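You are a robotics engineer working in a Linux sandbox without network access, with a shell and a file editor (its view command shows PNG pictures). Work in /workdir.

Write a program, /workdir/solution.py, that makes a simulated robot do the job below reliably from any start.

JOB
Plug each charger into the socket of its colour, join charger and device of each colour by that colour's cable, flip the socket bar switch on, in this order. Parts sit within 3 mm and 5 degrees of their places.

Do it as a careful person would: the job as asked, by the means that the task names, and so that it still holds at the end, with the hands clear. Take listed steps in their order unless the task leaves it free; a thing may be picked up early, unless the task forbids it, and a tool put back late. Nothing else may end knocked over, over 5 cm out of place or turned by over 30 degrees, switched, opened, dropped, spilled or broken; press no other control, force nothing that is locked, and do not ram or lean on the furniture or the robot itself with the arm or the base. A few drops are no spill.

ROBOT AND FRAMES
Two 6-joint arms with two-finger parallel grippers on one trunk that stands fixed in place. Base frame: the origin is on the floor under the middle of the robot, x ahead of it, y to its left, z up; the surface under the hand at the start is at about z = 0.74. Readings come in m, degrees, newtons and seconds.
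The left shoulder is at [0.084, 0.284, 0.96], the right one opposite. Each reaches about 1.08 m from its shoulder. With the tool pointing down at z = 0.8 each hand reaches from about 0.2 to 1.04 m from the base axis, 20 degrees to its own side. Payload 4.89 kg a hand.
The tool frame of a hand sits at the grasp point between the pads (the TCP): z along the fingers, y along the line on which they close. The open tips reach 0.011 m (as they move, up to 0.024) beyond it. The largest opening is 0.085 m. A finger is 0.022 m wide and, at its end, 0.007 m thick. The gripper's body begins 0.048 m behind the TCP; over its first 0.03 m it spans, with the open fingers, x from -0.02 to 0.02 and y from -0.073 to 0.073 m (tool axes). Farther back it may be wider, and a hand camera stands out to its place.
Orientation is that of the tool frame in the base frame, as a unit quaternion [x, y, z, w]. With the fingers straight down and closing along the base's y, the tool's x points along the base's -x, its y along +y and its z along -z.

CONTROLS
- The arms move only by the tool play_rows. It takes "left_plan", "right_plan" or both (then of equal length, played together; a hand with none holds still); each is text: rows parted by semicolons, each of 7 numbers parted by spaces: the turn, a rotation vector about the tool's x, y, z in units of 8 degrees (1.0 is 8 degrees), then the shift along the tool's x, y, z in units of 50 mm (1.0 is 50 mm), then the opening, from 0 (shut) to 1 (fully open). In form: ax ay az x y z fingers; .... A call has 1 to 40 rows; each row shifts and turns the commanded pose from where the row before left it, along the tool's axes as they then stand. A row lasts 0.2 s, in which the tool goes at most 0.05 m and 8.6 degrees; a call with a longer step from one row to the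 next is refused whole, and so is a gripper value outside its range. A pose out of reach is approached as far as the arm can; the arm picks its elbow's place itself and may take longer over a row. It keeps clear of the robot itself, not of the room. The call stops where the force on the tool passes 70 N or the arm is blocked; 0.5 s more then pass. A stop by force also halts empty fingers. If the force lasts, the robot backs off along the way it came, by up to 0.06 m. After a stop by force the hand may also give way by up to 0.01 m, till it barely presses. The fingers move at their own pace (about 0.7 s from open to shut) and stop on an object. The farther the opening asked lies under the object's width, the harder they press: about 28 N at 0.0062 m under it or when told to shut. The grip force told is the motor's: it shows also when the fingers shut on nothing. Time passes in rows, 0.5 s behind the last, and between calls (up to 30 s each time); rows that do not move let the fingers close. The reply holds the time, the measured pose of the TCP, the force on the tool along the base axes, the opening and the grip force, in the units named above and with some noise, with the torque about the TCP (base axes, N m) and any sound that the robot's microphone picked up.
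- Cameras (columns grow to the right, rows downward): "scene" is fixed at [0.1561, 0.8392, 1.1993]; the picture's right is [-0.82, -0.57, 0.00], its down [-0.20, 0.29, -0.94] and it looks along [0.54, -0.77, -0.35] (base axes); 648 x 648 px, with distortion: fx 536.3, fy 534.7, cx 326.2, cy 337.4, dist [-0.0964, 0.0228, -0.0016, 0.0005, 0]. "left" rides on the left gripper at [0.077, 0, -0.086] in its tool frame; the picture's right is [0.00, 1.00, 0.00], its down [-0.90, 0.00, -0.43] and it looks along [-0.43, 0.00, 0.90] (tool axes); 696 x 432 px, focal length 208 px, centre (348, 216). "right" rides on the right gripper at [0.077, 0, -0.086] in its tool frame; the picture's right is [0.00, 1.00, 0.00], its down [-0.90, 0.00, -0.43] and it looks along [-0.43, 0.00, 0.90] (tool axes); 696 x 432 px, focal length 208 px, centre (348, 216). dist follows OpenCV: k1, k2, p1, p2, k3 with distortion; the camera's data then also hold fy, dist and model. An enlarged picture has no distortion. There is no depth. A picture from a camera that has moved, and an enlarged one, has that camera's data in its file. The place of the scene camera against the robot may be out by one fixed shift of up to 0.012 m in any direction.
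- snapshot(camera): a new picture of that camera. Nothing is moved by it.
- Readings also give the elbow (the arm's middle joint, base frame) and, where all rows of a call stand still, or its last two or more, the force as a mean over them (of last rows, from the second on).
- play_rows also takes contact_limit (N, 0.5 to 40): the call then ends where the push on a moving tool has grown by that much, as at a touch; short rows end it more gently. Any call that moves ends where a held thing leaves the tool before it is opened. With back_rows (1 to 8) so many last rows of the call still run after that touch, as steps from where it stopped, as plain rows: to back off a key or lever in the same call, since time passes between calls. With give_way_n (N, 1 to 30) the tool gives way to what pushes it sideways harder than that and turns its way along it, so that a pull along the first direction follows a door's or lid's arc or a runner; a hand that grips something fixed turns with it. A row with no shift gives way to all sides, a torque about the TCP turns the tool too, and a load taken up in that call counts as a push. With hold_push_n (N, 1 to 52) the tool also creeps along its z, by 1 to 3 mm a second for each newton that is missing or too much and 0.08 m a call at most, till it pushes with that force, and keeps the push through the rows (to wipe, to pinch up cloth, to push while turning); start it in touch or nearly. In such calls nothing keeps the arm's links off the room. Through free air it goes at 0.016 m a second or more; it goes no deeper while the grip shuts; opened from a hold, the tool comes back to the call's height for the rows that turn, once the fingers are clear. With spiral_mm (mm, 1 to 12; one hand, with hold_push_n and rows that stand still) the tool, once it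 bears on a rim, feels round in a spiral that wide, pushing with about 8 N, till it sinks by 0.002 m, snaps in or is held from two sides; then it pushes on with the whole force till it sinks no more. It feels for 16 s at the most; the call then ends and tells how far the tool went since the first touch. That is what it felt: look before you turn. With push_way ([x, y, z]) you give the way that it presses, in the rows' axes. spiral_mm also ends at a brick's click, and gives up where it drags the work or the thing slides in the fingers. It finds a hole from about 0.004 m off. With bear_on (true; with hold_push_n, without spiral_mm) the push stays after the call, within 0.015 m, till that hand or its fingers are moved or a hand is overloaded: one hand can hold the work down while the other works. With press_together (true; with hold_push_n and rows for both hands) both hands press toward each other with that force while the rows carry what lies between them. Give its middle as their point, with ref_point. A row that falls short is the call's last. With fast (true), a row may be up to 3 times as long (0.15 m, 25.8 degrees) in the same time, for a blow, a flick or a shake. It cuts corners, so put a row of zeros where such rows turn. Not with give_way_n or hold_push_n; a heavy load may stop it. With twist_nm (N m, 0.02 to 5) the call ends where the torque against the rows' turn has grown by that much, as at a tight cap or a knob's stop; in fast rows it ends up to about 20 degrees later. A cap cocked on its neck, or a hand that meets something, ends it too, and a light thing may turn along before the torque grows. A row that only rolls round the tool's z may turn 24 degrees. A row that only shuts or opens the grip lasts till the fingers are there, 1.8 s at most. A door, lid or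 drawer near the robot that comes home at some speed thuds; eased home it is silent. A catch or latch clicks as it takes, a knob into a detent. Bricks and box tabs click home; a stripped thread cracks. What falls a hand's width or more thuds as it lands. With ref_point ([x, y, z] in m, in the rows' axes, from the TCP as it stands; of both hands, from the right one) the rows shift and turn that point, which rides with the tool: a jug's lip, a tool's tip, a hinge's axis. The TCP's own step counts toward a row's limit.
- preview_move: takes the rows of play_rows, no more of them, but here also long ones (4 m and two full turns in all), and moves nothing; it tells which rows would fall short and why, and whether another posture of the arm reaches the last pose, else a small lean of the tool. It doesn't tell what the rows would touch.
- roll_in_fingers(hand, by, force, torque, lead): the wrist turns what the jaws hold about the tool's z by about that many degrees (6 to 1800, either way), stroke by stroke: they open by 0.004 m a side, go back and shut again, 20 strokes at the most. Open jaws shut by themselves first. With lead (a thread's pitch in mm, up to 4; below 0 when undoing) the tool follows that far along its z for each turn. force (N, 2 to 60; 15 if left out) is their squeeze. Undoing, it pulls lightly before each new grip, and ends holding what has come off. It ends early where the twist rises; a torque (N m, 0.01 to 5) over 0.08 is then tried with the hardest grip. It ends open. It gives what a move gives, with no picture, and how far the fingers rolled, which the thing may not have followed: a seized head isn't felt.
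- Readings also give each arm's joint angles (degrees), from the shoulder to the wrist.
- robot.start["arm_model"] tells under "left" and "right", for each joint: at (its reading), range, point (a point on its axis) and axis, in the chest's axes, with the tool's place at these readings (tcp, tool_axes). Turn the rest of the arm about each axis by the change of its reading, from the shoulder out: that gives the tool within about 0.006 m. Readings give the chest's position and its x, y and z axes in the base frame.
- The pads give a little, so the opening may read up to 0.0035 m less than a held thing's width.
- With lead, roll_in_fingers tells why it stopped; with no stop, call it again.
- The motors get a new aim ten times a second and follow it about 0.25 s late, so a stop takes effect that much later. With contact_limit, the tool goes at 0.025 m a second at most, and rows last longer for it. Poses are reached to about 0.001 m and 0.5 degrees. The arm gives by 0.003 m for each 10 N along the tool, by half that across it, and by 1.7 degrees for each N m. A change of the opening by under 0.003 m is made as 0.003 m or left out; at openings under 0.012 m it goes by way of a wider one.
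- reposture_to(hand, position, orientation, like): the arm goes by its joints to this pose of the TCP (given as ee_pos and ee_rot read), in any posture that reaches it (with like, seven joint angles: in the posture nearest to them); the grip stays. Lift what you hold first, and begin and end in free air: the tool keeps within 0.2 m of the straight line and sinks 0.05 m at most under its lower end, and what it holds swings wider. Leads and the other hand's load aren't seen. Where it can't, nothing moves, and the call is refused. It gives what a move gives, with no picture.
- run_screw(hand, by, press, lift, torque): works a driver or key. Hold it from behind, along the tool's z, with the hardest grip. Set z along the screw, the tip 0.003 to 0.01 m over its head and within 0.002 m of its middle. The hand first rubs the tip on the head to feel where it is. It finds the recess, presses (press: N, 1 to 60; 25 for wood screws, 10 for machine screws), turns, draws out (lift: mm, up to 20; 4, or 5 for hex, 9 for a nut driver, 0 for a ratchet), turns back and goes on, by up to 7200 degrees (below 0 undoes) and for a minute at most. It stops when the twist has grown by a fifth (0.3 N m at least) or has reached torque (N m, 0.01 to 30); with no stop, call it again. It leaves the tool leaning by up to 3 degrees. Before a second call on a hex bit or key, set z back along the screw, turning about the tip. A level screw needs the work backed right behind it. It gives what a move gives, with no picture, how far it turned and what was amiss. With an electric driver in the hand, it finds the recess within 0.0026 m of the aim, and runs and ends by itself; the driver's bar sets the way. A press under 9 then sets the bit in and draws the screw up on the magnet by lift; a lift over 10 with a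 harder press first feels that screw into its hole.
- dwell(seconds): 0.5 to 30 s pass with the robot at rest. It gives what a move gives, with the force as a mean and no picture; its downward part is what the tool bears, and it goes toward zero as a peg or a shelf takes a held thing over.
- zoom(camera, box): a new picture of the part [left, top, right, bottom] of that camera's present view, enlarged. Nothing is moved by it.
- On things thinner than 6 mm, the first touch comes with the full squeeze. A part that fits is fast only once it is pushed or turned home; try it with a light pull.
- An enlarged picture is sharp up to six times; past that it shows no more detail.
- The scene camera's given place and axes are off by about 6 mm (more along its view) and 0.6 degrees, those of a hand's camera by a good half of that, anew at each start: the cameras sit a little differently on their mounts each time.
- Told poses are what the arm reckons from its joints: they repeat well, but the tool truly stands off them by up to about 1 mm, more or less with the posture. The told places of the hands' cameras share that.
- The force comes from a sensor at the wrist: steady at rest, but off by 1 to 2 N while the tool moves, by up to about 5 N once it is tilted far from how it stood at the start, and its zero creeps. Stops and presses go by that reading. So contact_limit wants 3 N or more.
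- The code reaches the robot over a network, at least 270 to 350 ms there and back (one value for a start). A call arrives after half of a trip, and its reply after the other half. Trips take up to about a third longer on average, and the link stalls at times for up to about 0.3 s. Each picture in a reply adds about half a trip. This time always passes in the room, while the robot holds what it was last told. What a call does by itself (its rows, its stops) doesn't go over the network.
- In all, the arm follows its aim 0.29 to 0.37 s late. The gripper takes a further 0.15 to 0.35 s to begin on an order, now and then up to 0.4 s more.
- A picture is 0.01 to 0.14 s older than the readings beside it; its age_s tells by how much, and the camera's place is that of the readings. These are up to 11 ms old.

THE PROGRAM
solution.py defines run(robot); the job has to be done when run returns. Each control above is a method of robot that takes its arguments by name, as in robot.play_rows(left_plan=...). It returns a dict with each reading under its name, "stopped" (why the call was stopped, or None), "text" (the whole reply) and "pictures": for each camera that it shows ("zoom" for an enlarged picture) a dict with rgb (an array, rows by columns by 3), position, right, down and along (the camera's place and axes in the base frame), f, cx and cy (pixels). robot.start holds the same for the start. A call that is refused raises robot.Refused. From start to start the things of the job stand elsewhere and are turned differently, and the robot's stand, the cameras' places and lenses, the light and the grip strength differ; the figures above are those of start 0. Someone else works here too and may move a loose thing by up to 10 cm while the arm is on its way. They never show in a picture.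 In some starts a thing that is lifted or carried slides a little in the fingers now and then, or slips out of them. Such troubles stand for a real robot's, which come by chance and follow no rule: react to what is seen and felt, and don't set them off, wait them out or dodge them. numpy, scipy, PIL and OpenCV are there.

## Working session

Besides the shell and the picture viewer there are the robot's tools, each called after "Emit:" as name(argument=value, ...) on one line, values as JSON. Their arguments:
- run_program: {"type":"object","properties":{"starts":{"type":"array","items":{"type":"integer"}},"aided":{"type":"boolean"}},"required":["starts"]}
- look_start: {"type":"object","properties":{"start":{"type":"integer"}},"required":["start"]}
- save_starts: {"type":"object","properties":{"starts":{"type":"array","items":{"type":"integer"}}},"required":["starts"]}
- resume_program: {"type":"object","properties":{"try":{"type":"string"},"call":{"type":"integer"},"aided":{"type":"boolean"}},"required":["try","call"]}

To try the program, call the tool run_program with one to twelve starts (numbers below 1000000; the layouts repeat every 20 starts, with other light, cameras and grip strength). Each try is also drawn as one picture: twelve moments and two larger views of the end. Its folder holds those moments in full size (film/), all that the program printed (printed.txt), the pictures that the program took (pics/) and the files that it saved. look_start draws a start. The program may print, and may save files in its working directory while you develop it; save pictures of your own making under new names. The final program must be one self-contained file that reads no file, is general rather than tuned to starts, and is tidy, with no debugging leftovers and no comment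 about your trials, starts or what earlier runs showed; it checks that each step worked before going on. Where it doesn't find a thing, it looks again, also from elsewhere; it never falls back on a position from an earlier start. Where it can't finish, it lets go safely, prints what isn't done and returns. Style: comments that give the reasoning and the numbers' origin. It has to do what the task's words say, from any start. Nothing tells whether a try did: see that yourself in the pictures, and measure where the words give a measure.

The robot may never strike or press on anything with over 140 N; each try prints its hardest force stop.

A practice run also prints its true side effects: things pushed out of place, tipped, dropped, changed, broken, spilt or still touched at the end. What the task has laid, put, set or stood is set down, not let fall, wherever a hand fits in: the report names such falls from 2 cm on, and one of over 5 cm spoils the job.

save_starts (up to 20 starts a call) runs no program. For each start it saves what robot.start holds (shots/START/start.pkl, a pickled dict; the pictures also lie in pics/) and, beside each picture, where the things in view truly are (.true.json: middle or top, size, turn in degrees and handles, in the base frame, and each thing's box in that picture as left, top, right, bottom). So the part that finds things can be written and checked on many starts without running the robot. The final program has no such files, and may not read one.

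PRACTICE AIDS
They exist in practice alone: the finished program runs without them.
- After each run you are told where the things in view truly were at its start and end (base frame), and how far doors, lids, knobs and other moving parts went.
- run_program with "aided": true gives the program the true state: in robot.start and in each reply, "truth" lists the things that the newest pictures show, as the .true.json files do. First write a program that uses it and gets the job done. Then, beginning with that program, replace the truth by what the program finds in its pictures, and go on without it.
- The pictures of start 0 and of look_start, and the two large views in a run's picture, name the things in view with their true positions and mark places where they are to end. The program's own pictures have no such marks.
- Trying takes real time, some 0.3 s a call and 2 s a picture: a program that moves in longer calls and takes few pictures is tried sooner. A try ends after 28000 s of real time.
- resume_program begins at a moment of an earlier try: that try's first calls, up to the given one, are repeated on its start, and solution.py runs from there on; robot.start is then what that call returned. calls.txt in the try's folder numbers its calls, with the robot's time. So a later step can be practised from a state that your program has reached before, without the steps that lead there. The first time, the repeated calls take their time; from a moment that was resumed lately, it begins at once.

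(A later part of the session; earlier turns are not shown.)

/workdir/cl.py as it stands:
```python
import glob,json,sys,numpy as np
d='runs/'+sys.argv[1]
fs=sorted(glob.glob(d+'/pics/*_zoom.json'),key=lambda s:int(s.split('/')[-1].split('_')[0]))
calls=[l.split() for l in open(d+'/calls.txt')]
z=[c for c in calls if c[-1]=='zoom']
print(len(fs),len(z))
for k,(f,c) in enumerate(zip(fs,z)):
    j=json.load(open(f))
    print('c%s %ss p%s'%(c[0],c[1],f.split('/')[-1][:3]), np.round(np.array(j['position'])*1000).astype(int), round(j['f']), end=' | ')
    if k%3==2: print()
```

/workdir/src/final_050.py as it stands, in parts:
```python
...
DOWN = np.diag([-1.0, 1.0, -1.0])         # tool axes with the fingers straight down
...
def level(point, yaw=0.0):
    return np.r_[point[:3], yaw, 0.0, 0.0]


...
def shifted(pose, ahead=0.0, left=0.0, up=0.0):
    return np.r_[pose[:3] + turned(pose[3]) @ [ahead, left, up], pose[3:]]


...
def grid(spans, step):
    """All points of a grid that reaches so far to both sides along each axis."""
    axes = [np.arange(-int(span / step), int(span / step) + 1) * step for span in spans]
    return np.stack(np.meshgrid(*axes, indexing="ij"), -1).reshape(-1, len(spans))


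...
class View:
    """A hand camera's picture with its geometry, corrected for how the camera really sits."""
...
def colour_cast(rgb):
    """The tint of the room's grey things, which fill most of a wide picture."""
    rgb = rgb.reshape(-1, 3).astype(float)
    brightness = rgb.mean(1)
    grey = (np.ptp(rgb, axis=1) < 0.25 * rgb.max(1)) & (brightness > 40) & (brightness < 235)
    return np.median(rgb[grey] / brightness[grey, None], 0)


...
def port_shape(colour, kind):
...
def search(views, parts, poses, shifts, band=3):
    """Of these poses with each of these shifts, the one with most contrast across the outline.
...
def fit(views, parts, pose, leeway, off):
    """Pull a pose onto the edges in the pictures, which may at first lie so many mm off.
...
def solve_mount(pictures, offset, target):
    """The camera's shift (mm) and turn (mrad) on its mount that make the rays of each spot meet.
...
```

View /workdir/v/sw051.png

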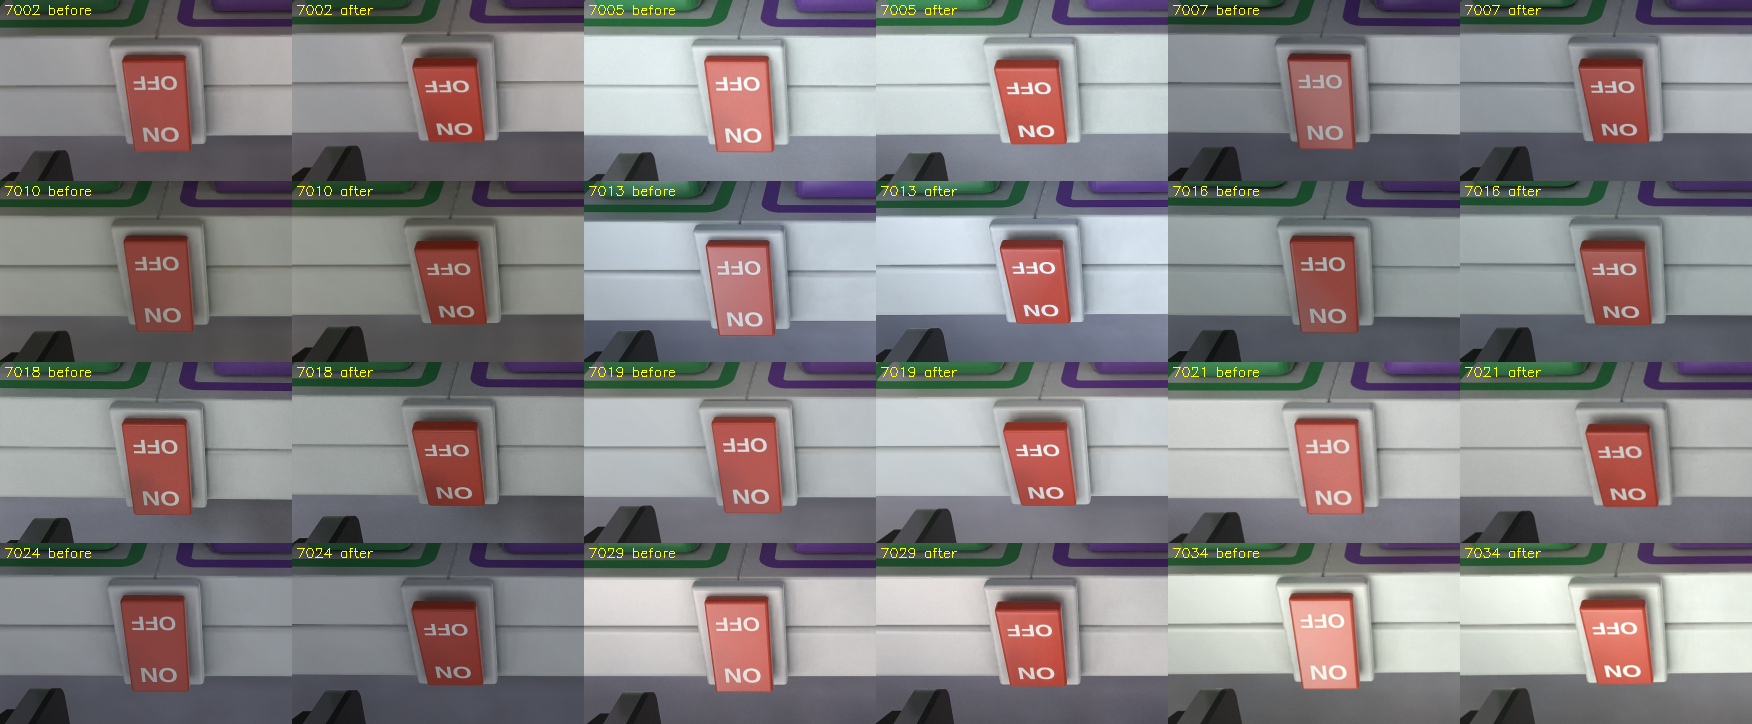

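View /workdir/v/in051a.png

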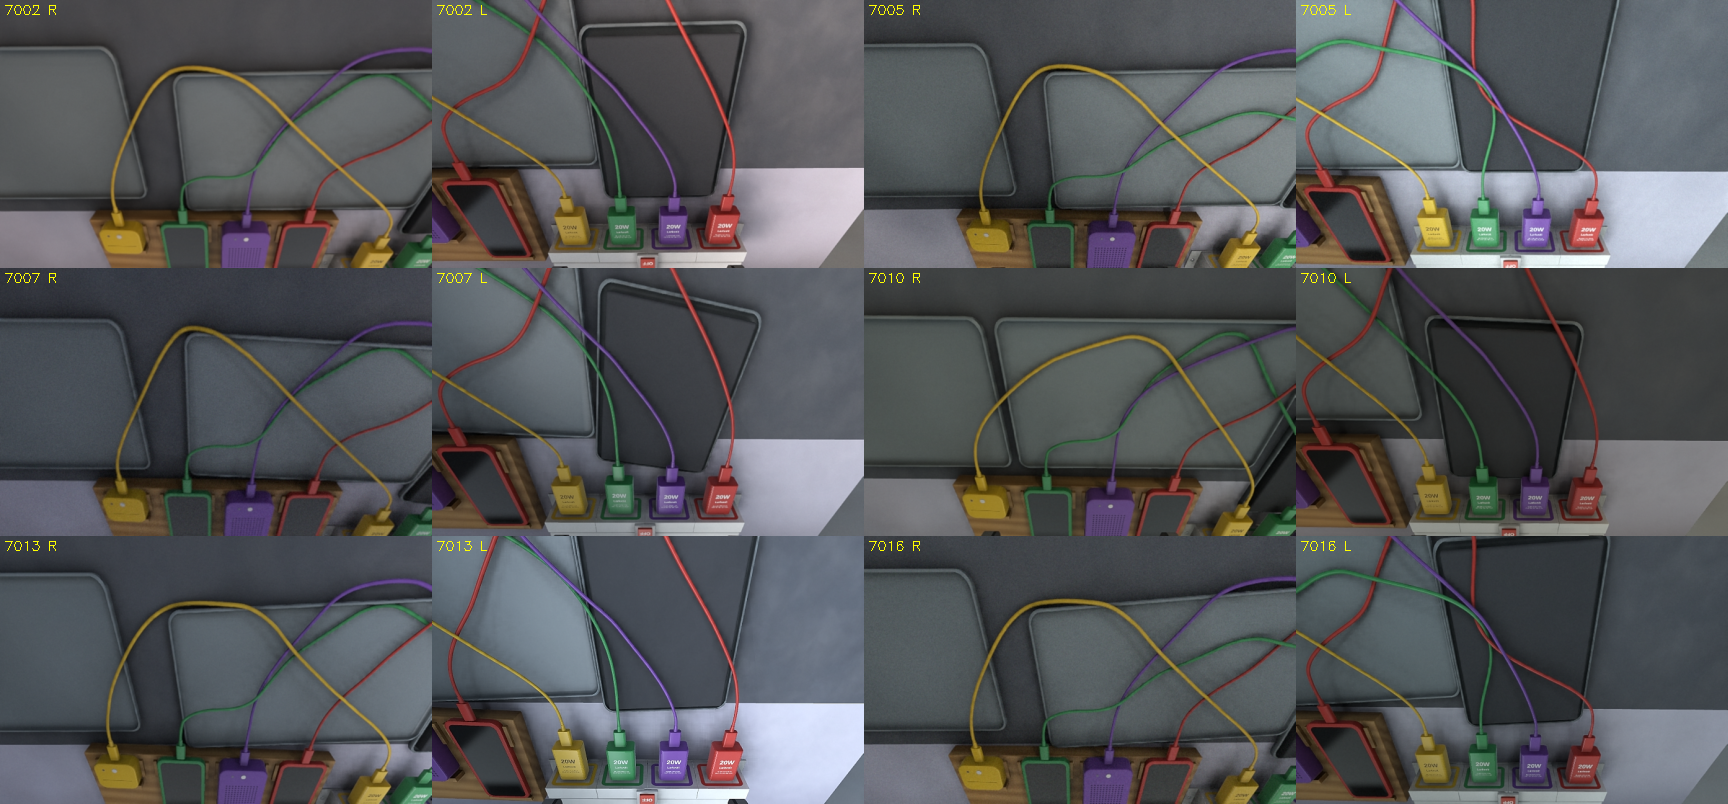

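View /workdir/v/in051b.png

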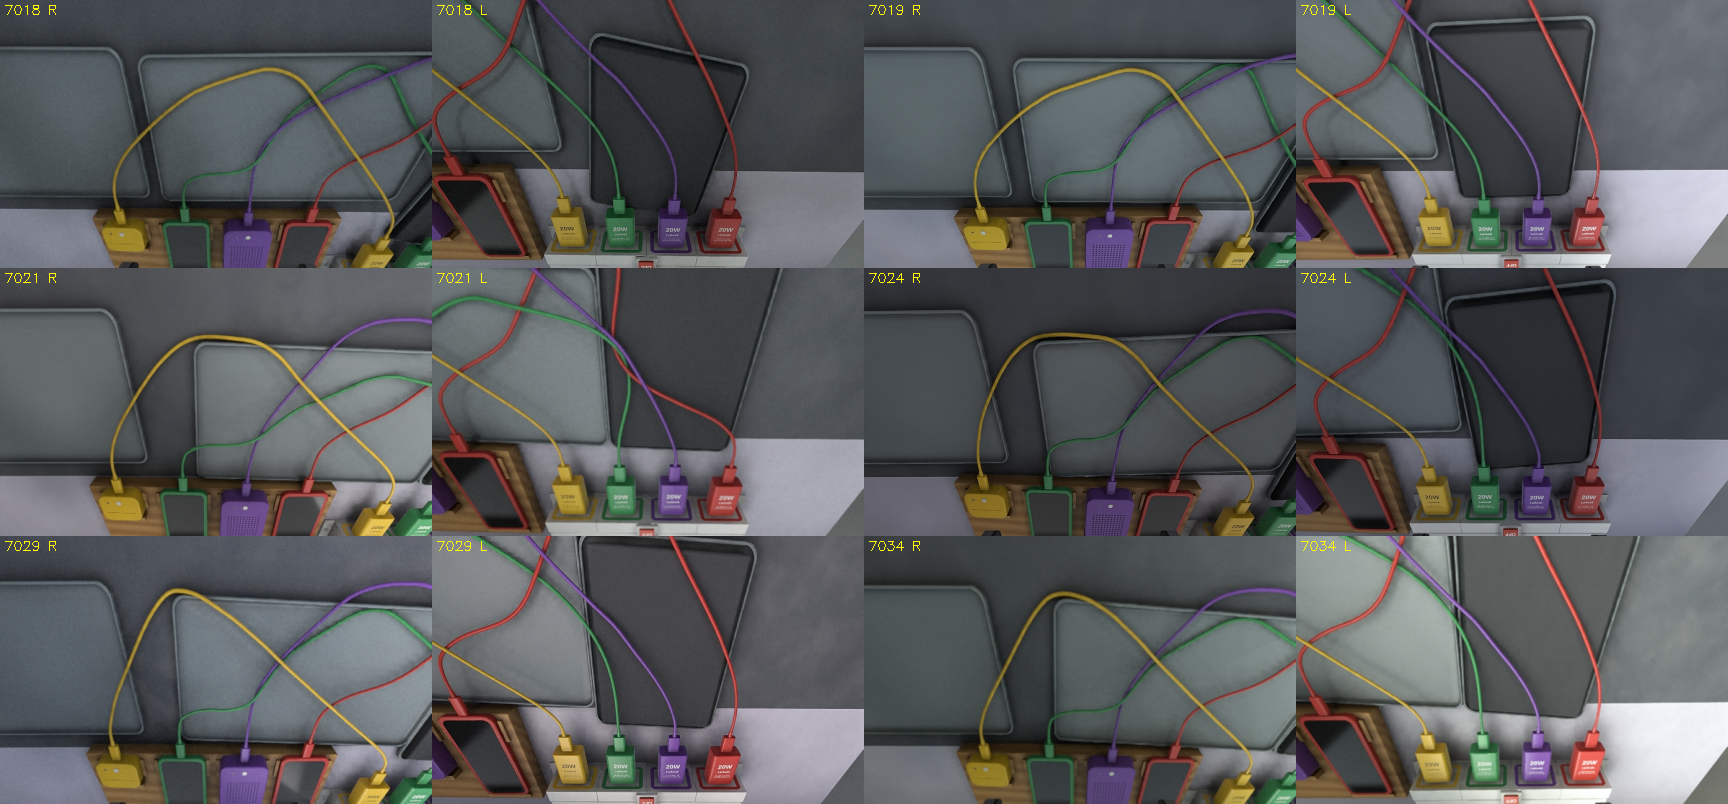

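View /workdir/v/all7016.png

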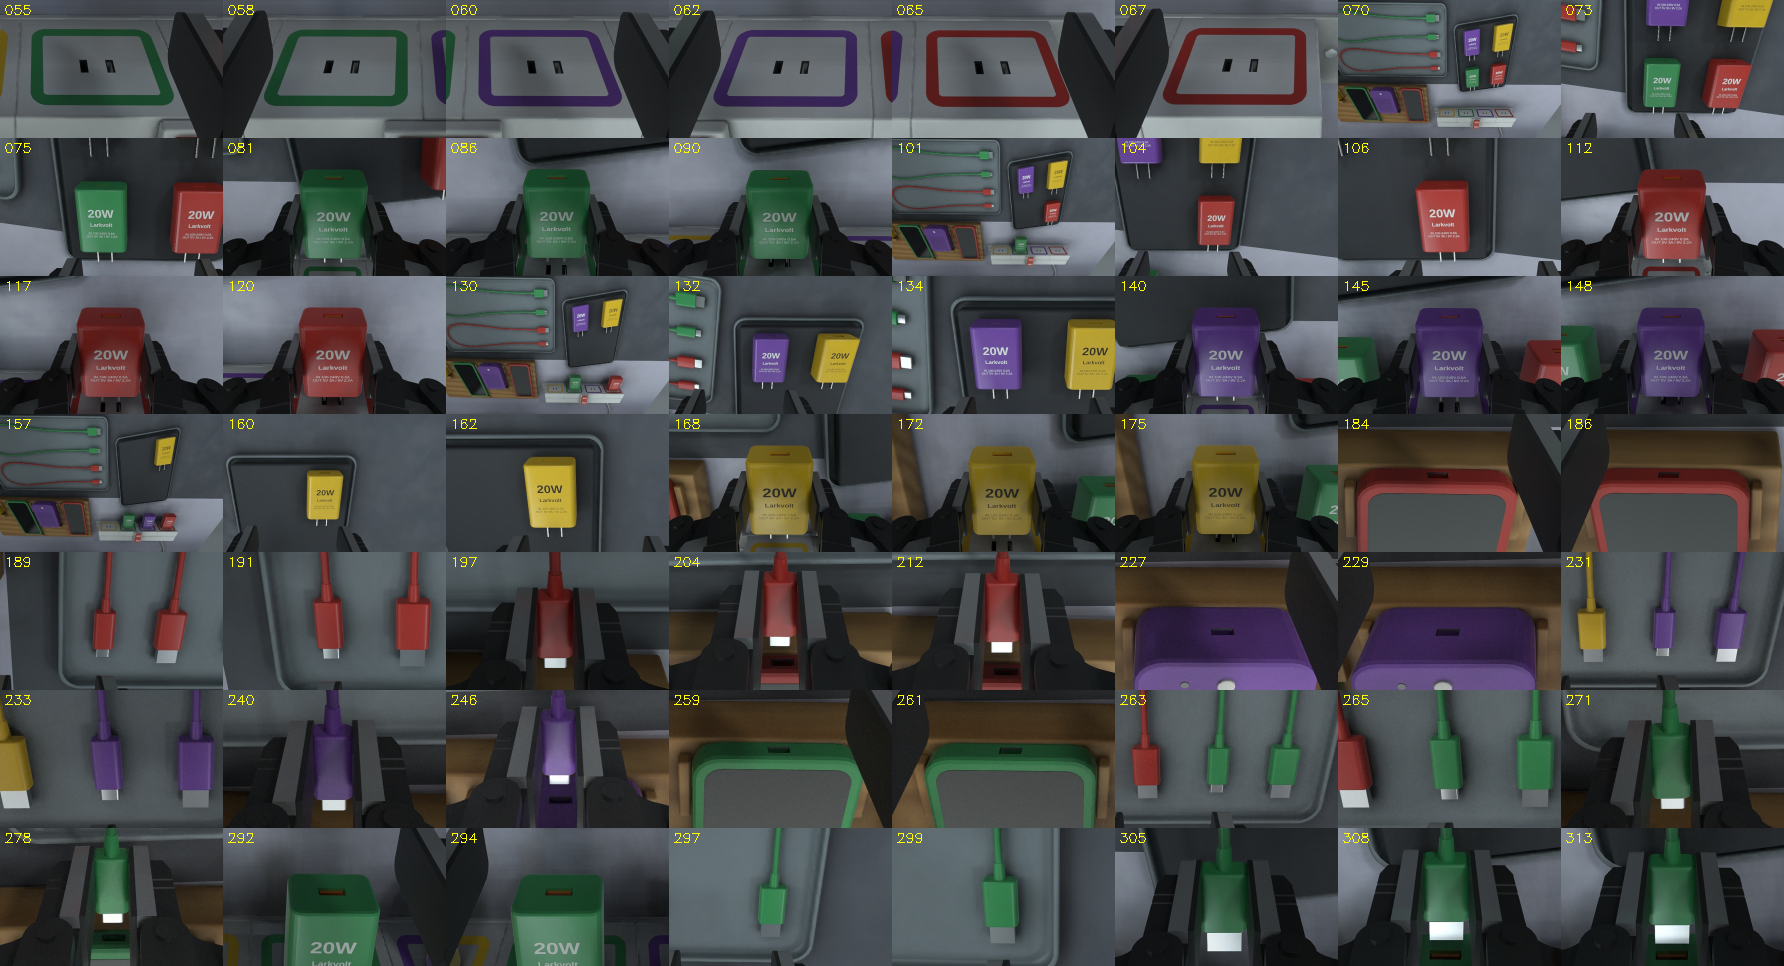

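```bash
cd /workdir && grep -n "#D" src/sol.py | cut -c1-210 | head -80; cat runs/051_start7016/pics/292_zoom.json; nproc
```

```text
10:import glob, pickle  #D
22:LOG = []  #D
23:RESUME, STOP_AFTER = None, 99  #D
24:np.set_printoptions(precision=1, suppress=True, linewidth=200)  #D
365:    if tag: draw(tag, views, parts, pose, matches, support)  #D
369:def draw(tag, views, parts, pose, matches, support):  #D
370:    print("   fit", len(LOG), tag, pose, "%.2f" % support)  #D
371:    ims = {id(v): v.picture["rgb"][..., ::-1].copy() for v in views}  #D
372:    for v in views:  #D
373:        for part in parts:  #D
374:            hull = cv2.convexHull(v.pixel(placed(part.vertices, pose)).astype(np.float32))  #D
375:            cv2.polylines(ims[id(v)], [(hull * 16).astype(np.int32)], True, (255, 255, 0), 1, cv2.LINE_AA, 4)  #D
376:    for v, _, _, edge in matches:  #D
377:        for u in edge: cv2.circle(ims[id(v)], tuple(np.rint(u).astype(int)), 1, (0, 0, 255), -1)  #D
378:    cv2.imwrite("fit_%03d_%s.jpg" % (len(LOG), tag), np.hstack(list(ims.values())))  #D
379:#D
380:#D
483:        if DEBUG_FIND: print("   socket", colour, places[score.argmax()], "%.2f" % score.max(), "next %.2f" % score[np.linalg.norm(places - places[score.argmax()], axis=1) > 30].max())  #D
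496:DEBUG_FIND = False  #D
538:            if DEBUG_FIND: print("   thing", colour, pose, long, short, round(support, 2), [round(prongs_ahead(w)) for w in ways])  #D
576:    print("   print %.1f" % contrast)  #D
646:    print("   mount", mount(unknowns), offset, (~np.isnan(good[..., 0])).sum(0))  #D
727:            self.note(options)  #D
735:    def note(self, options):  #D
736:        extra = [l[:170] for l in self.reply["text"].split("\n") if not l.startswith(("left_", "right_", "chest", "t:", "left joints", "right joints", "stops so far"))]  #D
737:        o = "left" if self.side == "right" else "right"  #D
738:        if "hold_push_n" in options and abs(self.reply[o + "_contact_force"][2]) > 6: extra.append("holder %s %s" % (np.array(self.reply[o + "_contact_force"]), 1000 * np.array(self.reply[o + "_ee_pos"]))) 
739:        if options or extra: print("  ", self.side[0], "t", self.reply["t"], self.place, angles(self.axes @ DOWN), "F", self.force, "o %.1f" % self.opening, {k: v for k, v in options.items() if k != "push_w
740:#D
750:            print("   missed", self.side, self.aim[0], miss)  #D
799:        print("   torque", 1000 * unloaded, 1000 * self.torque)  #D
842:        LOG.append(dict(side=self.side, p=self.place, R=self.axes, pic=picture, tag=tag, offset=self.offset(), mount=self.mount, cast=self.cast, t=self.reply["t"]))  #D
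883:        self.switched_on = False  #D
905:        print("middles", *self.middles.values())  #D
922:                print("   trouble:", trouble)  #D
944:        print("board", self.board, *devices.values(), len(self.rests))  #D
981:        print("loose", *[c[0] + k.name[0] + str(np.rint(p[:4]).astype(int)) for (c, k), p in self.loose.items()])  #D
1008:            print("   not there", name(thing))  #D
1014:            print("   elsewhere", name(thing), pose)  #D
1061:        print("   closed", hand.opening, hand.place, angles(hand.axes @ DOWN))  #D
1112:        print("   floor at", over_floor())  #D
1123:                print("   floor at", over_floor(), "aside", aside)  #D
1143:        print("   believed", pose)  #D
1160:        print("   held", found - pose, "%.2f" % support)  #D
1186:        print("   carry", path.ravel(), height)  #D
1271:            print("   hold", hold, direct, self.loose[thing])  #D
1298:        print("   rest", place)  #D
1347:        def tell(what):  #D
1348:            print("   tip", what, nose(hand.place, hand.axes), "%.0f" % (hand.force @ -way), hand.snapped, hand.held_pose()[3:])  #D
1349:#D
1363:                print("   face at %.1f" % (nose(*stood) @ way))  #D
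1373:            tell("t")  #D
1377:                tell("l")  #D
1381:                    tell("s")  #D
1385:                    tell("p")  #D
1390:                    tell("p")  #D
1403:        print("=====", name(thing), turn, hand.side, "t", max(hand.reply["t"], holder.reply["t"]))  #D
1487:                print("   inspect", colour, kind.name, "%.2f" % shown)  #D
1529:        self.switched_on = True  #D
1531:    def dump(self):  #D
1532:        t = max(self.left.reply["t"], self.right.reply["t"])  #D
1533:        k = lambda d: {(c, kind.name): v for (c, kind), v in d.items()}  #D
1534:        hands = [dict(mount=h.mount, offsets=h.offsets, cast=h.cast, parked=h.parked, asked=h.asked) for h in (self.left, self.right)]  #D
1535:        pickle.dump(dict(hands=hands, middles=[self.middles[h] for h in (self.left, self.right)], board=tuple(self.board), rests=self.rests, bar=self.bar, ports=k(self.ports), loose=k(self.loose), seated=k
1536:#D
1537:    def load(self, path):  #D
1538:        d = pickle.load(open(path, "rb"))  #D
1539:        kinds = {k.name: k for k in (CHARGER, WIDE, SMALL)}  #D
1540:        k = lambda d: {(c, kinds[n]): v for (c, n), v in d.items()}  #D
1541:        for h, v, m in zip((self.left, self.right), d["hands"], d["middles"]): h.__dict__.update(v); self.middles[h] = m  #D
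1542:        self.board, self.rests, self.bar, self.ports, self.loose, self.seated = Area(*d["board"]), d["rests"], d["bar"], k(d["ports"]), k(d["loose"]), k(d["seated"])  #D
1543:        self.failures.update([(c, CHARGER) for c in COLOURS])  #D
1544:#D
1546:        t = self.left.reply["t"]  #D
1547:        if t > 0: self.load(RESUME or sorted(glob.glob("/workdir/runs/*/state_%.1f.pkl" % t))[-1]); self.get_bearings = lambda: None  #D
1550:            self.dump()  #D
1551:            if len(self.seated) >= STOP_AFTER: return  #D
1565:        self.dump()  #D
1583:    finally:  #D
1584:        pickle.dump(LOG, open("log.pkl", "wb"))  #D
{"position": [0.6225, 0.228, 0.911], "right": [-0.0016, 1.0, -0.0032], "down": [0.9033, 0.0028, 0.429], "along": [0.429, -0.0022, -0.9033], "f": 1248.4, "cx": 132.0, "cy": -240.0, "age_s": 0.036}2
```

```bash
cd /workdir && python3 cl.py 051_start7016
```

```text
108 108
c2 2.2s p002 [ 448  249 1150] 208 | c4 4.4s p004 [ 449 -251 1151] 208 | c7 9.9s p008 [ 581 -132 1002] 579 | 
c9 12.0s p010 [ 580  -62 1003] 580 | c11 14.8s p013 [ 641 -242  988] 401 | c13 17.9s p015 [ 477 -133  958] 562 | 
c15 20.9s p018 [641 -23 988] 402 | c17 23.9s p020 [ 531 -172 1003] 638 | c19 26.3s p023 [ 536 -132 1143] 972 | 
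c21 35.0s p026 [ 514 -132 1142] 358 | c24 45.3s p030 [ 606  191 1003] 584 | c26 47.3s p033 [ 607  261 1003] 584 | 
c28 50.1s p035 [667  81 988] 401 | c30 53.2s p038 [503 191 957] 562 | c32 56.3s p040 [666 300 988] 402 | 
c34 59.1s p043 [ 556  151 1003] 641 | c36 61.6s p045 [ 561  190 1143] 966 | c38 67.2s p048 [ 540  191 1143] 358 | 
c40 73.1s p051 [680 155 925] 1248 | c42 75.1s p053 [680 215 925] 1248 | c44 77.5s p055 [680 230 925] 1248 | 
c46 79.5s p058 [680 290 925] 1248 | c48 81.7s p060 [680 305 924] 1248 | c50 83.7s p062 [680 365 924] 1248 | 
c52 86.1s p065 [680 380 924] 1248 | c54 88.1s p067 [680 440 924] 1248 | c56 92.2s p070 [ 541  190 1144] 358 | 
c58 98.0s p073 [600 225 962] 523 | c60 100.5s p075 [592 284 959] 743 | c65 109.7s p081 [627 258 897] 589 | 
c69 116.0s p086 [685 259 882] 588 | c72 120.0s p090 [693 259 881] 588 | c81 147.9s p101 [ 536  190 1140] 358 | 
c83 152.8s p104 [588 304 962] 527 | c85 155.2s p106 [579 364 962] 762 | c90 165.0s p112 [627 411 899] 591 | 
c94 171.2s p117 [682 411 880] 591 | c97 175.4s p120 [694 411 882] 591 | c105 195.6s p130 [ 536  190 1140] 358 | 
c107 199.5s p132 [506 211 964] 525 | c109 201.9s p134 [497 271 962] 750 | c114 212.9s p140 [627 335 898] 591 | 
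c118 219.1s p145 [680 336 879] 591 | c121 223.3s p148 [692 335 880] 591 | c129 243.2s p157 [ 537  192 1141] 358 | 
c131 247.4s p160 [494 290 965] 528 | c133 249.7s p162 [485 350 963] 754 | c138 260.5s p168 [628 183 898] 589 | 
c142 266.6s p172 [683 183 880] 586 | c145 270.9s p175 [693 183 881] 588 | c153 296.5s p184 [580  31 907] 1248 | 
c155 298.6s p186 [581  91 908] 1248 | c157 303.2s p189 [682  64 925] 1020 | c159 305.9s p191 [620  68 917] 1248 | 
c165 318.5s p197 [578  60 896] 1248 | c171 334.3s p204 [602  60 882] 1167 | c178 349.3s p212 [604  60 880] 1215 | 
c191 398.1s p227 [582 -66 909] 1248 | c193 400.1s p229 [582  -5 909] 1248 | c195 405.3s p231 [ 599 -306  925] 956 | 
c197 407.9s p233 [ 538 -303  919] 1248 | c203 420.7s p240 [579 -34 897] 1248 | c209 436.5s p246 [606 -33 893] 1073 | 
c220 462.9s p259 [ 580 -162  907] 1248 | c222 465.0s p261 [ 580 -101  907] 1248 | c224 470.1s p263 [599  65 926] 956 | 
c226 472.6s p265 [539  67 919] 1248 | c232 485.6s p271 [ 575 -130  896] 1248 | c238 501.5s p278 [ 601 -129  882] 1081 | 
c251 534.7s p292 [622 228 911] 1248 | c253 537.7s p294 [624 288 911] 1248 | c255 542.4s p297 [557  65 925] 1010 | 
c257 544.8s p299 [497  67 920] 1248 | c263 558.0s p305 [618 261 896] 1248 | c266 561.9s p308 [646 260 885] 1231 | 
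c271 570.1s p313 [647 261 885] 1248 | c280 588.0s p323 [624 382 911] 1248 | c282 590.1s p325 [624 442 912] 1248 | 
c284 594.6s p327 [640  65 925] 1021 | c286 596.9s p329 [580  67 919] 1248 | c292 609.9s p336 [620 412 897] 1248 | 
c295 613.6s p339 [647 410 888] 1231 | c304 630.9s p348 [623 305 911] 1248 | c306 632.9s p350 [623 366 911] 1248 | 
c308 637.8s p353 [ 556 -306  925] 1021 | c310 640.2s p355 [ 496 -292  924] 1248 | c319 660.7s p364 [619 336 897] 1248 | 
c322 664.5s p367 [646 338 888] 1248 | c327 672.7s p373 [648 337 887] 1248 | c337 694.0s p383 [ 576 -258  908] 1248 | 
c339 696.0s p385 [ 578 -198  909] 1248 | c341 700.8s p387 [ 684 -306  926] 956 | c343 703.4s p389 [ 623 -303  920] 1248 | 
c349 716.5s p396 [ 578 -226  897] 1248 | c355 732.3s p402 [ 604 -225  889] 1073 | c367 764.4s p415 [623 154 912] 1248 | 
c369 767.3s p417 [623 213 911] 1248 | c371 772.0s p419 [ 640 -307  926] 1021 | c373 774.4s p421 [ 590 -290  927] 1248 | 
c379 788.9s p428 [619 184 896] 1248 | c382 792.7s p431 [646 185 890] 1231 | c387 801.2s p436 [649 184 890] 1248 | 
c397 822.8s p446 [ 505  -84 1042] 358 | c400 830.4s p450 [ 571  300 1042] 358 | c402 833.2s p452 [725 267 953] 1168 | 
c404 835.3s p454 [725 326 954] 1177 | c409 845.6s p459 [724 268 955] 1177 | c411 847.6s p461 [724 327 955] 1177 | 
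```

```bash
cd /workdir && cat > t24.py <<'E'
import sys,glob,json,cv2,numpy as np, importlib.util
from multiprocessing import Pool
spec=importlib.util.spec_from_file_location('S','/workdir/src/final_050.py'); S=importlib.util.module_from_spec(spec); spec.loader.exec_module(S)
np.set_printoptions(precision=1,suppress=True,linewidth=200)
def load(f):
    j=json.load(open(f)); j['rgb']=cv2.imread(f[:-5]+'.png')[...,::-1].copy(); j['n']=f.split('/')[-1][:3]; return j
def one(d):
    fs=sorted(glob.glob(d+'/pics/*_zoom.json'))
    P=[load(f) for f in fs]
    cast=S.colour_cast(P[0]['rgb'])
    cal=P[10:17]
    eye=np.array(cal[0]['position'])*1000
    target=eye+S.DOWN@(250*np.array([-0.3,0,0.954]))
    mount=S.solve_mount(cal,np.zeros(3),target)
    V=lambda p:S.View(p,np.zeros(3),mount,cast)
    order=['yellow','green','purple','red']; socks={}
    for k,c in enumerate(order):
        a,b=P[18+2*k],P[19+2*k]
        g=(np.array(a['position'])+b['position'])*500+[132,0,-146]
        g=S.level(g); views=[V(a),V(b)]; parts=S.port_shape(c,S.CHARGER)
        pose=S.search(views,parts,[g],S.grid((9,8,5),1.0))
        socks[c],s=S.fit(views,parts,pose,[3,3,3,0,0,1],1)
    out=d[-4:]
    for c in order:
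        want=socks[c][:3]+[-56.5-132,-30,131]
        for i,p in enumerate(P[:-1]):
            if p['f']>1240 and np.linalg.norm(np.array(p['position'])*1000-want)<7 and np.linalg.norm(np.array(P[i+1]['position'])*1000-want-[0,60,0])<7:
                views=[V(p),V(P[i+1])]; parts=S.port_shape(c,S.WIDE); g=S.shifted(socks[c],-56.5)
                pose=S.search(views,parts,[g],S.grid((2,3,3),0.5))
                pose,s=S.fit(views,parts,pose,[3,3,3,0,0,1],1)
                out+=' | %s p%s %s'%(c[0],p['n'],(pose-g)[:3])
    return out
if __name__=='__main__':
    ds=sorted(sum([glob.glob('runs/%s_start*'%a) for a in sys.argv[1:]],[]))
    with Pool(2) as p:
        for o in p.imap(one,ds): print(o,flush=True)
E
OMP_NUM_THREADS=1 python3 t24.py 050 051
```

```text
6001 | y p402 [ 0.3 -0.2 -0.3] | g p281 [ 0.5  0.1 -1. ] | p p337 [ 1.  -0.3 -0.7] | r p312 [ 0.8  0.  -0.7]
6003 | y p416 [0.5 0.9 1.1] | g p290 [0.8 0.9 0.2] | p p348 [0.4 0.6 0.3] | r p316 [1.1 0.  0.9]
6004 | y p415 [ 1.1  0.1 -0.4] | g p297 [0.6 0.3 1.9] | p p354 [ 1.5  0.4 -0.7] | r p323 [ 0.8  0.1 -0.4]
6006 | y p419 [ 0.9 -0.1 -0.8] | g p283 [0.  0.7 2.5] | p p358 [ 1.   0.3 -0.1] | r p314 [ 0.9  0.1 -0.5]
6008 | y p405 [ 0.9  0.1 -0.2] | g p291 [ 0.6 -0.1 -0.1] | p p347 [0.7 0.2 0.1] | r p316 [ 0.3 -0.1  0.3]
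6009 | y p409 [ 0.6  1.7 -0.4] | g p282 [0.3 1.  0.9] | p p341 [0.5 1.4 0. ] | r p308 [0.5 0.4 1.1]
6011 | y p398 [ 0.8  0.3 -1. ] | g p283 [ 0.6  0.5 -0.3] | p p339 [ 0.9  0.3 -0.2] | r p309 [ 0.7  0.5 -0.1]
6012 | y p420 [ 0.5 -0.1  0.3] | g p293 [0.5 0.1 0.5] | p p356 [ 0.7 -0.1 -2.3] | r p324 [-0.1  0.4  0.2]
6014 | y p400 [ 1.1  0.1 -0.7] | g p284 [ 1.  -0.4  0.9] | p p342 [ 0.7  0.1 -0.1] | r p309 [0.2 0.1 0.2]
6015 | y p419 [ 0.3  0.1 -1.3] | g p291 [-0.1 -0.   1.1] | p p354 [ 0.7  0.2 -0.5] | r p324 [ 0.   0.1 -0.7]
6017 | y p407 [ 0.7 -0.1  0.1] | g p283 [0.8 0.  0.6] | p p339 [ 0.4  0.2 -1. ] | r p314 [ 0.8  0.1 -0.2]
6020 | y p407 [ 0.7 -0.4 -0.6] | g p282 [ 1.2  0.1 -0.8] | p p340 [ 0.5  0.5 -0.1] | r p308 [ 0.1 -0.2  0.5]
7002 | y p394 [ 0.8  0.  -0.3] | g p282 [ 1.2  0.2 -0.6] | p p333 [ 0.6  1.1 -0.5] | r p307 [-0.  -0.  -1.1]
7005 | y p412 [0.6 0.8 0.1] | g p283 [ 1.4  0.  -0.4] | p p346 [ 0.9  0.4 -0.6] | r p315 [ 0.4 -0.2  1. ]
7007 | y p407 [ 0.8  0.2 -0.3] | g p283 [ 0.5 -0.1 -2.4] | p p340 [ 0.5  0.2 -0.2] | r p308 [0.3 0.1 0.2]
7010 | y p434 [-0.2 -0.3 -3.2] | g p294 [ 1.3  0.5 -0.5] | p p359 [ 0.8  0.7 -0.8] | r p327 [ 0.9  0.2 -0.5]
7013 | y p395 [ 0.9  0.2 -1.3] | g p282 [ 1.2  0.1 -1. ] | p p333 [ 0.9  0.6 -0.8] | r p308 [ 1.5  0.2 -1.3]
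7016 | y p415 [-0.  -0.   0.6] | g p292 [-0.4  0.8 -3.6] | p p348 [ 1.2  0.9 -0.9] | r p323 [ 0.8  0.1 -0.5]
7018 | y p436 [ 0.5  0.1 -0.3] | g p295 [ 1.3  0.2 -0.4] | p p358 [ 1.1  0.5 -0.7] | r p332 [ 1.   0.1 -2.3]
7019 | y p413 [ 0.2  0.2 -0.9] | g p294 [ 0.7  0.1 -0.3] | p p352 [ 0.8  0.2 -0.3] | r p320 [0.6 0.2 0.1]
7021 | y p447 [ 0.8  0.2 -0.4] | g p319 [ 0.4 -0.3 -0. ] | p p376 [ 0.1  0.8 -1.9] | r p351 [ 1.   0.8 -0.8]
7024 | y p406 [ 0.7 -0.1 -0.2] | g p283 [-0.2  2.3  3.7] | p p340 [ 0.6  0.3 -0.2] | r p309 [ 0.7 -0.6 -0.4]
7029 | y p425 [ 1.7  0.  -0.8] | g p284 [ 1.3  0.2 -0.6] | p p354 [ 0.8  0.5 -0. ] | r p316 [0.7 0.1 0.7]
7034 | y p413 [ 0.6  0.3 -0.6] | g p290 [0.9 0.1 0.3] | p p346 [0.5 0.9 0.1] | r p316 [ 0.2  0.4 -0.3]
```

```bash
cd /workdir && ls runs | sed 's/_start.*//' | uniq -c | tr '\n' ';'; echo; grep -h "fit" runs/046_start*/printed.txt 2>/dev/null | head -0; d=$(ls -d runs/04[0-6]_start* | head -1); echo $d; grep -n "=====\|fit\|tip" $d/printed.txt | cut -c1-170 | sed -n 1,70p
```

```text
      1 002;      1 003;      1 004;      1 005;      1 006;      1 007;      1 008;      1 009;      1 010;      2 011;      1 012;      3 013;      8 014;      6 015;      8 016;      1 017;      1 018;      1 019;      1 020;      1 021;      1 022;     12 023;     12 024;      1 025;      1 026;     12 027;     12 028;     12 029;      1 030;      8 031;      6 032;     12 033;      1 034;      1 035;      1 036;      1 037;     12 038;      1 039;      1 040;     12 041;      1 042;      1 043;      1 044;      1 045;      1 046;     12 047;     12 048;     12 049;     12 050;     12 051;
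runs/040_start319
```

```bash
cd /workdir && OMP_NUM_THREADS=1 timeout 560 python3 t24.py 033 038 041 047 2>&1 | tail -50
```

```text
t200 | y p414 [ 1.2 -0.  -0.2] | g p291 [ 0.1 -0.5  1.6] | p p348 [ 0.9  0.3 -0.8] | r p317 [ 0.8  0.3 -0.1]
t202 | y p411 [ 0.6  0.8 -1.2] | g p287 [ 0.5 -0.3 -0. ] | p p350 [ 0.6 -0.1 -0.3] | r p318 [ 0.4 -0.  -0.1]
t203 | y p404 [ 1.4 -0.4 -1.2] | g p278 [ 0.6  0.4 -0.2] | p p343 [ 1.8  0.4 -1.7] | r p310 [ 1.1  0.  -0.8]
t204 | y p408 [ 0.8 -0.1 -0.3] | g p285 [ 0.8  0.5 -0.5] | p p342 [ 0.2  0.6 -2.7] | r p316 [ 0.6  0.2 -0.1]
t206 | y p403 [ 0.7 -0.2  0.2] | g p278 [ 0.3 -0.1  1.5] | p p340 [0.4 0.4 0.1] | r p309 [0.6 0.4 0.3]
t208 | y p403 [ 1.5  0.4 -1.3] | g p278 [ 1.6  0.1 -0.9] | p p336 [ 0.8  0.  -0.6] | r p304 [ 0.8 -0.  -0.5]
t210 | y p475 [ 0.9  0.2 -0.4] | g p321 [ 0.3  0.4 -0.1] | p p377 [ 1.1 -0.3 -1.9] | r p347 [0.6 0.  0. ]
t212 | y p412 [ 0.7  0.2 -0.4] | g p286 [-0.   0.2 -2.4] | p p344 [-0.1  0.4 -1.7] | r p312 [ 0.7  0.2 -0.1]
t214 | y p417 [ 0.7  0.4 -0.2] | g p286 [ 0.5 -0.6 -0.5] | p p349 [ 1.4  0.4 -0.8] | r p317 [ 0.7  0.1 -0.4]
t215 | y p402 [-0.1  0.3 -1.6] | g p286 [ 1.2 -0.4 -0.7] | p p337 [ 0.3 -0.  -1.2] | r p312 [0.3 0.2 0.3]
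t217 | y p390 [0.9 1.7 0. ] | g p277 [ 1.1 -0.9  0.7] | p p328 [ 0.7 -0.2 -0.2] | r p303 [ 1.3  0.2 -0.9]
t218 | y p431 [0.7 0.5 0. ] | g p288 [-0.3 -0.8  3.1] | p p345 [0.4 0.3 0.6] | r p320 [0.6 0.3 0.4]
t301 | y p414 [ 0.9  0.2 -0.2] | g p287 [ 1.6 -0.1 -1.2] | p p346 [ 0.6  0.  -0.1] | r p320 [ 0.6 -0.4 -2.2]
t303 | y p435 [ 0.5  0.1 -1.3] | g p313 [ 1.   0.7 -1.1] | p p368 [ 0.8  0.  -0.9] | r p338 [ 0.9  0.4 -0.3]
t304 | y p408 [ 0.5 -0.1  0.2] | g p288 [-0.  -0.   1.5] | p p339 [ 0.4 -0.6  0.4] | r p314 [ 0.7  0.2 -0.3]
t305 | y p402 [ 1.2  0.5 -1.7] | g p286 [ 0.1  0.5 -1.2] | p p344 [ 1.   0.3 -0.7] | r p317 [0.3 0.2 0.4]
t307 | y p408 [ 1.3  0.3 -0.6] | g p290 [0.3 1.2 0.1] | p p341 [ 1.4 -0.3 -0.2] | r p316 [ 0.4 -0.6  0.7]
t309 | y p403 [ 0.6 -0.3  0.1] | g p279 [-0.1 -0.   1.5] | p p342 [ 0.5 -0.1  0.5] | r p310 [ 1.1  0.  -0.8]
t310 | y p424 [0.2 0.  0.1] | g p278 [0.2 0.4 2. ] | p p341 [ 1.   0.  -0.4] | r p310 [ 0.5 -0.2  0.3]
t311 | y p389 [0.5 0.5 0.7] | g p419 [ 0.6  0.4 -0.3] | p p324 [ 0.6 -0.7  0.6] | r p298 [ 0.9  0.8 -0.7]
t312 | y p403 [ 0.6 -0.1  1.1] | g p285 [-0.  -0.5  0.4] | p p336 [ 0.8 -0.1 -0.6] | r p311 [ 0.2 -0.6  0.4]
t313 | y p409 [ 0.7 -0.  -0.3] | g p282 [ 0.9  0.1 -0. ] | p p338 [ 0.8 -0.5 -0.2] | r p308 [ 0.7  0.4 -0.1]
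t316 | y p407 [ 1.2  0.1 -0.7] | g p279 [ 0.8  0.  -0.1] | p p341 [0.  0.6 0.5] | r p310 [ 0.3  0.1 -0. ]
t319 | y p440 [ 1.   0.2 -0.8] | g p309 [ 0.9  0.1 -0.4] | p p364 [ 1.3  0.3 -1.1] | r p339 [ 1.1  0.3 -0.9]
4400 | y p423 [ 0.8  0.3 -0. ] | g p284 [ 0.6 -0.5 -0.1] | p p357 [0.8 0.2 0. ] | r p321 [ 0.9 -0.1 -0.2]
4402 | y p435 [ 1.2 -0.5 -0.7] | g p314 [ 0.9 -0.8 -0.1] | p p364 [ 0.5 -0.  -0.3] | r p339 [ 1.1 -0.2 -1.4]
4403 | y p397 [-0.  -0.4 -2.6] | g p278 [ 0.5 -0.   0. ] | p p336 [ 1.   0.6 -0.4] | r p304 [ 0.4  0.3 -0.1]
4406 | y p400 [ 1.7  0.5 -1.3] | g p278 [0.2 0.1 0.3] | p p341 [ 0.4 -0.6 -0.5] | r p311 [ 1.3  0.1 -1.1]
4407 | y p392 [ 1.1 -0.1 -1.3] | g p277 [ 0.9  0.9 -0.5] | p p328 [ 0.1 -0.1  0.9] | r p303 [ 1.   0.3 -0.2]
4408 | y p406 [ 0.2 -0.1  0. ] | g p287 [ 0.8 -0.7  0.1] | p p345 [ 0.8 -0.3 -0.2] | r p312 [ 0.8 -0.5 -0.5]
4411 | y p405 [ 0.4 -0.  -0.8] | g p279 [ 1.2  0.2 -0.8] | p p342 [ 0.5 -0.1 -0.2] | r p310 [0.4 0.3 0.7]
4414 | y p406 [ 0.7 -0.2  0.2] | g p280 [ 0.9 -0.1 -0.2] | p p336 [-0.1 -0.4  0.3] | r p311 [0.3 0.  0.2]
4415 | y p396 [ 0.5  0.3 -0.9] | g p277 [ 1.2 -0.1  0.3] | p p335 [ 1.3  0.1 -0.6] | r p303 [ 0.7  0.1 -0.1]
4417 | y p406 [ 1.  -0.2 -0.2] | g p287 [ 0.9 -0.3  0.8] | p p338 [1.2 0.1 0.9] | r p313 [0.7 0.2 0.1]
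4418 | y p418 [ 0.6  0.9 -0.7] | g p289 [ 1.2  0.3 -0.7] | p p340 [ 0.6  0.9 -0.7] | r p314 [ 0.7  0.1 -0.4]
4419 | y p409 [ 0.2 -0.1 -1.1] | g p279 [ 0.3  0.4 -0.3] | p p342 [ 0.8 -0.2 -1.1] | r p312 [ 0.   0.1 -0.3]
5001
5002 | y p395 [ 0.8 -0.5 -0.3] | g p282 [0.7 0.8 1.4] | p p333 [0.6 0.5 0.7] | r p308 [-0.4  0.   1.6]
5004 | y p463 [ 1.1  0.1 -1.7] | g p319 [ 1.2  0.2 -0.6] | p p390 [ 1.   0.4 -0.9] | r p358 [ 0.9  0.2 -1.2]
5005 | y p406 [ 0.7  0.3 -0.1] | g p282 [ 1.   0.2 -0.3] | p p339 [ 0.7  0.2 -0.4] | r p314 [ 0.9 -0.1 -0. ]
5007 | y p407 [ 0.4 -0.1 -0. ] | g p283 [ 1.   0.2 -0.4] | p p346 [ 0.5  0.1 -0.6] | r p315 [ 0.6  0.3 -0.4]
5009 | y p405 [ 0.6 -0.1  1. ] | g p291 [ 0.2 -0.   2.7] | p p343 [ 1.1  0.3 -0.6] | r p317 [ 0.6  0.6 -0. ]
5010 | y p440 [ 0.8  0.1 -3.1] | g p300 [ 0.3  0.  -1.3] | p p357 [ 0.7  0.2 -0.3] | r p332 [ 0.7  0.2 -0.5]
5012 | y p396 [ 1.  -0.2 -0.3] | g p283 [0.6 1.1 1.1] | p p334 [0.6 0.5 0.2] | r p308 [ 0.6  0.1 -0.1]
5013 | y p415 [0.7 0.2 0.3] | g p283 [ 0.8  0.5 -0.8] | p p342 [ 1.4 -0.2 -0.7] | r p308 [ 0.4  1.7 -0.2]
5016 | y p418 [ 1.3  0.3 -0.6] | g p291 [ 0.2 -0.2  0.8] | p p354 [ 1.2  0.2 -0.5] | r p324 [ 1.6  0.5 -1.5]
5018 | y p426 [ 1.2 -0.2 -1. ] | g p283 [ 1.  -0.3  0.4] | p p348 [0.4 0.3 0.1] | r p309 [ 1.1  1.  -1.1]
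5019 | y p432 [ 1.1  0.4 -0.3] | g p306 [0.1 1.  2.6] | p p371 [ 0.8  0.5 -0.2] | r p346 [0.9 0.4 0.2]
```

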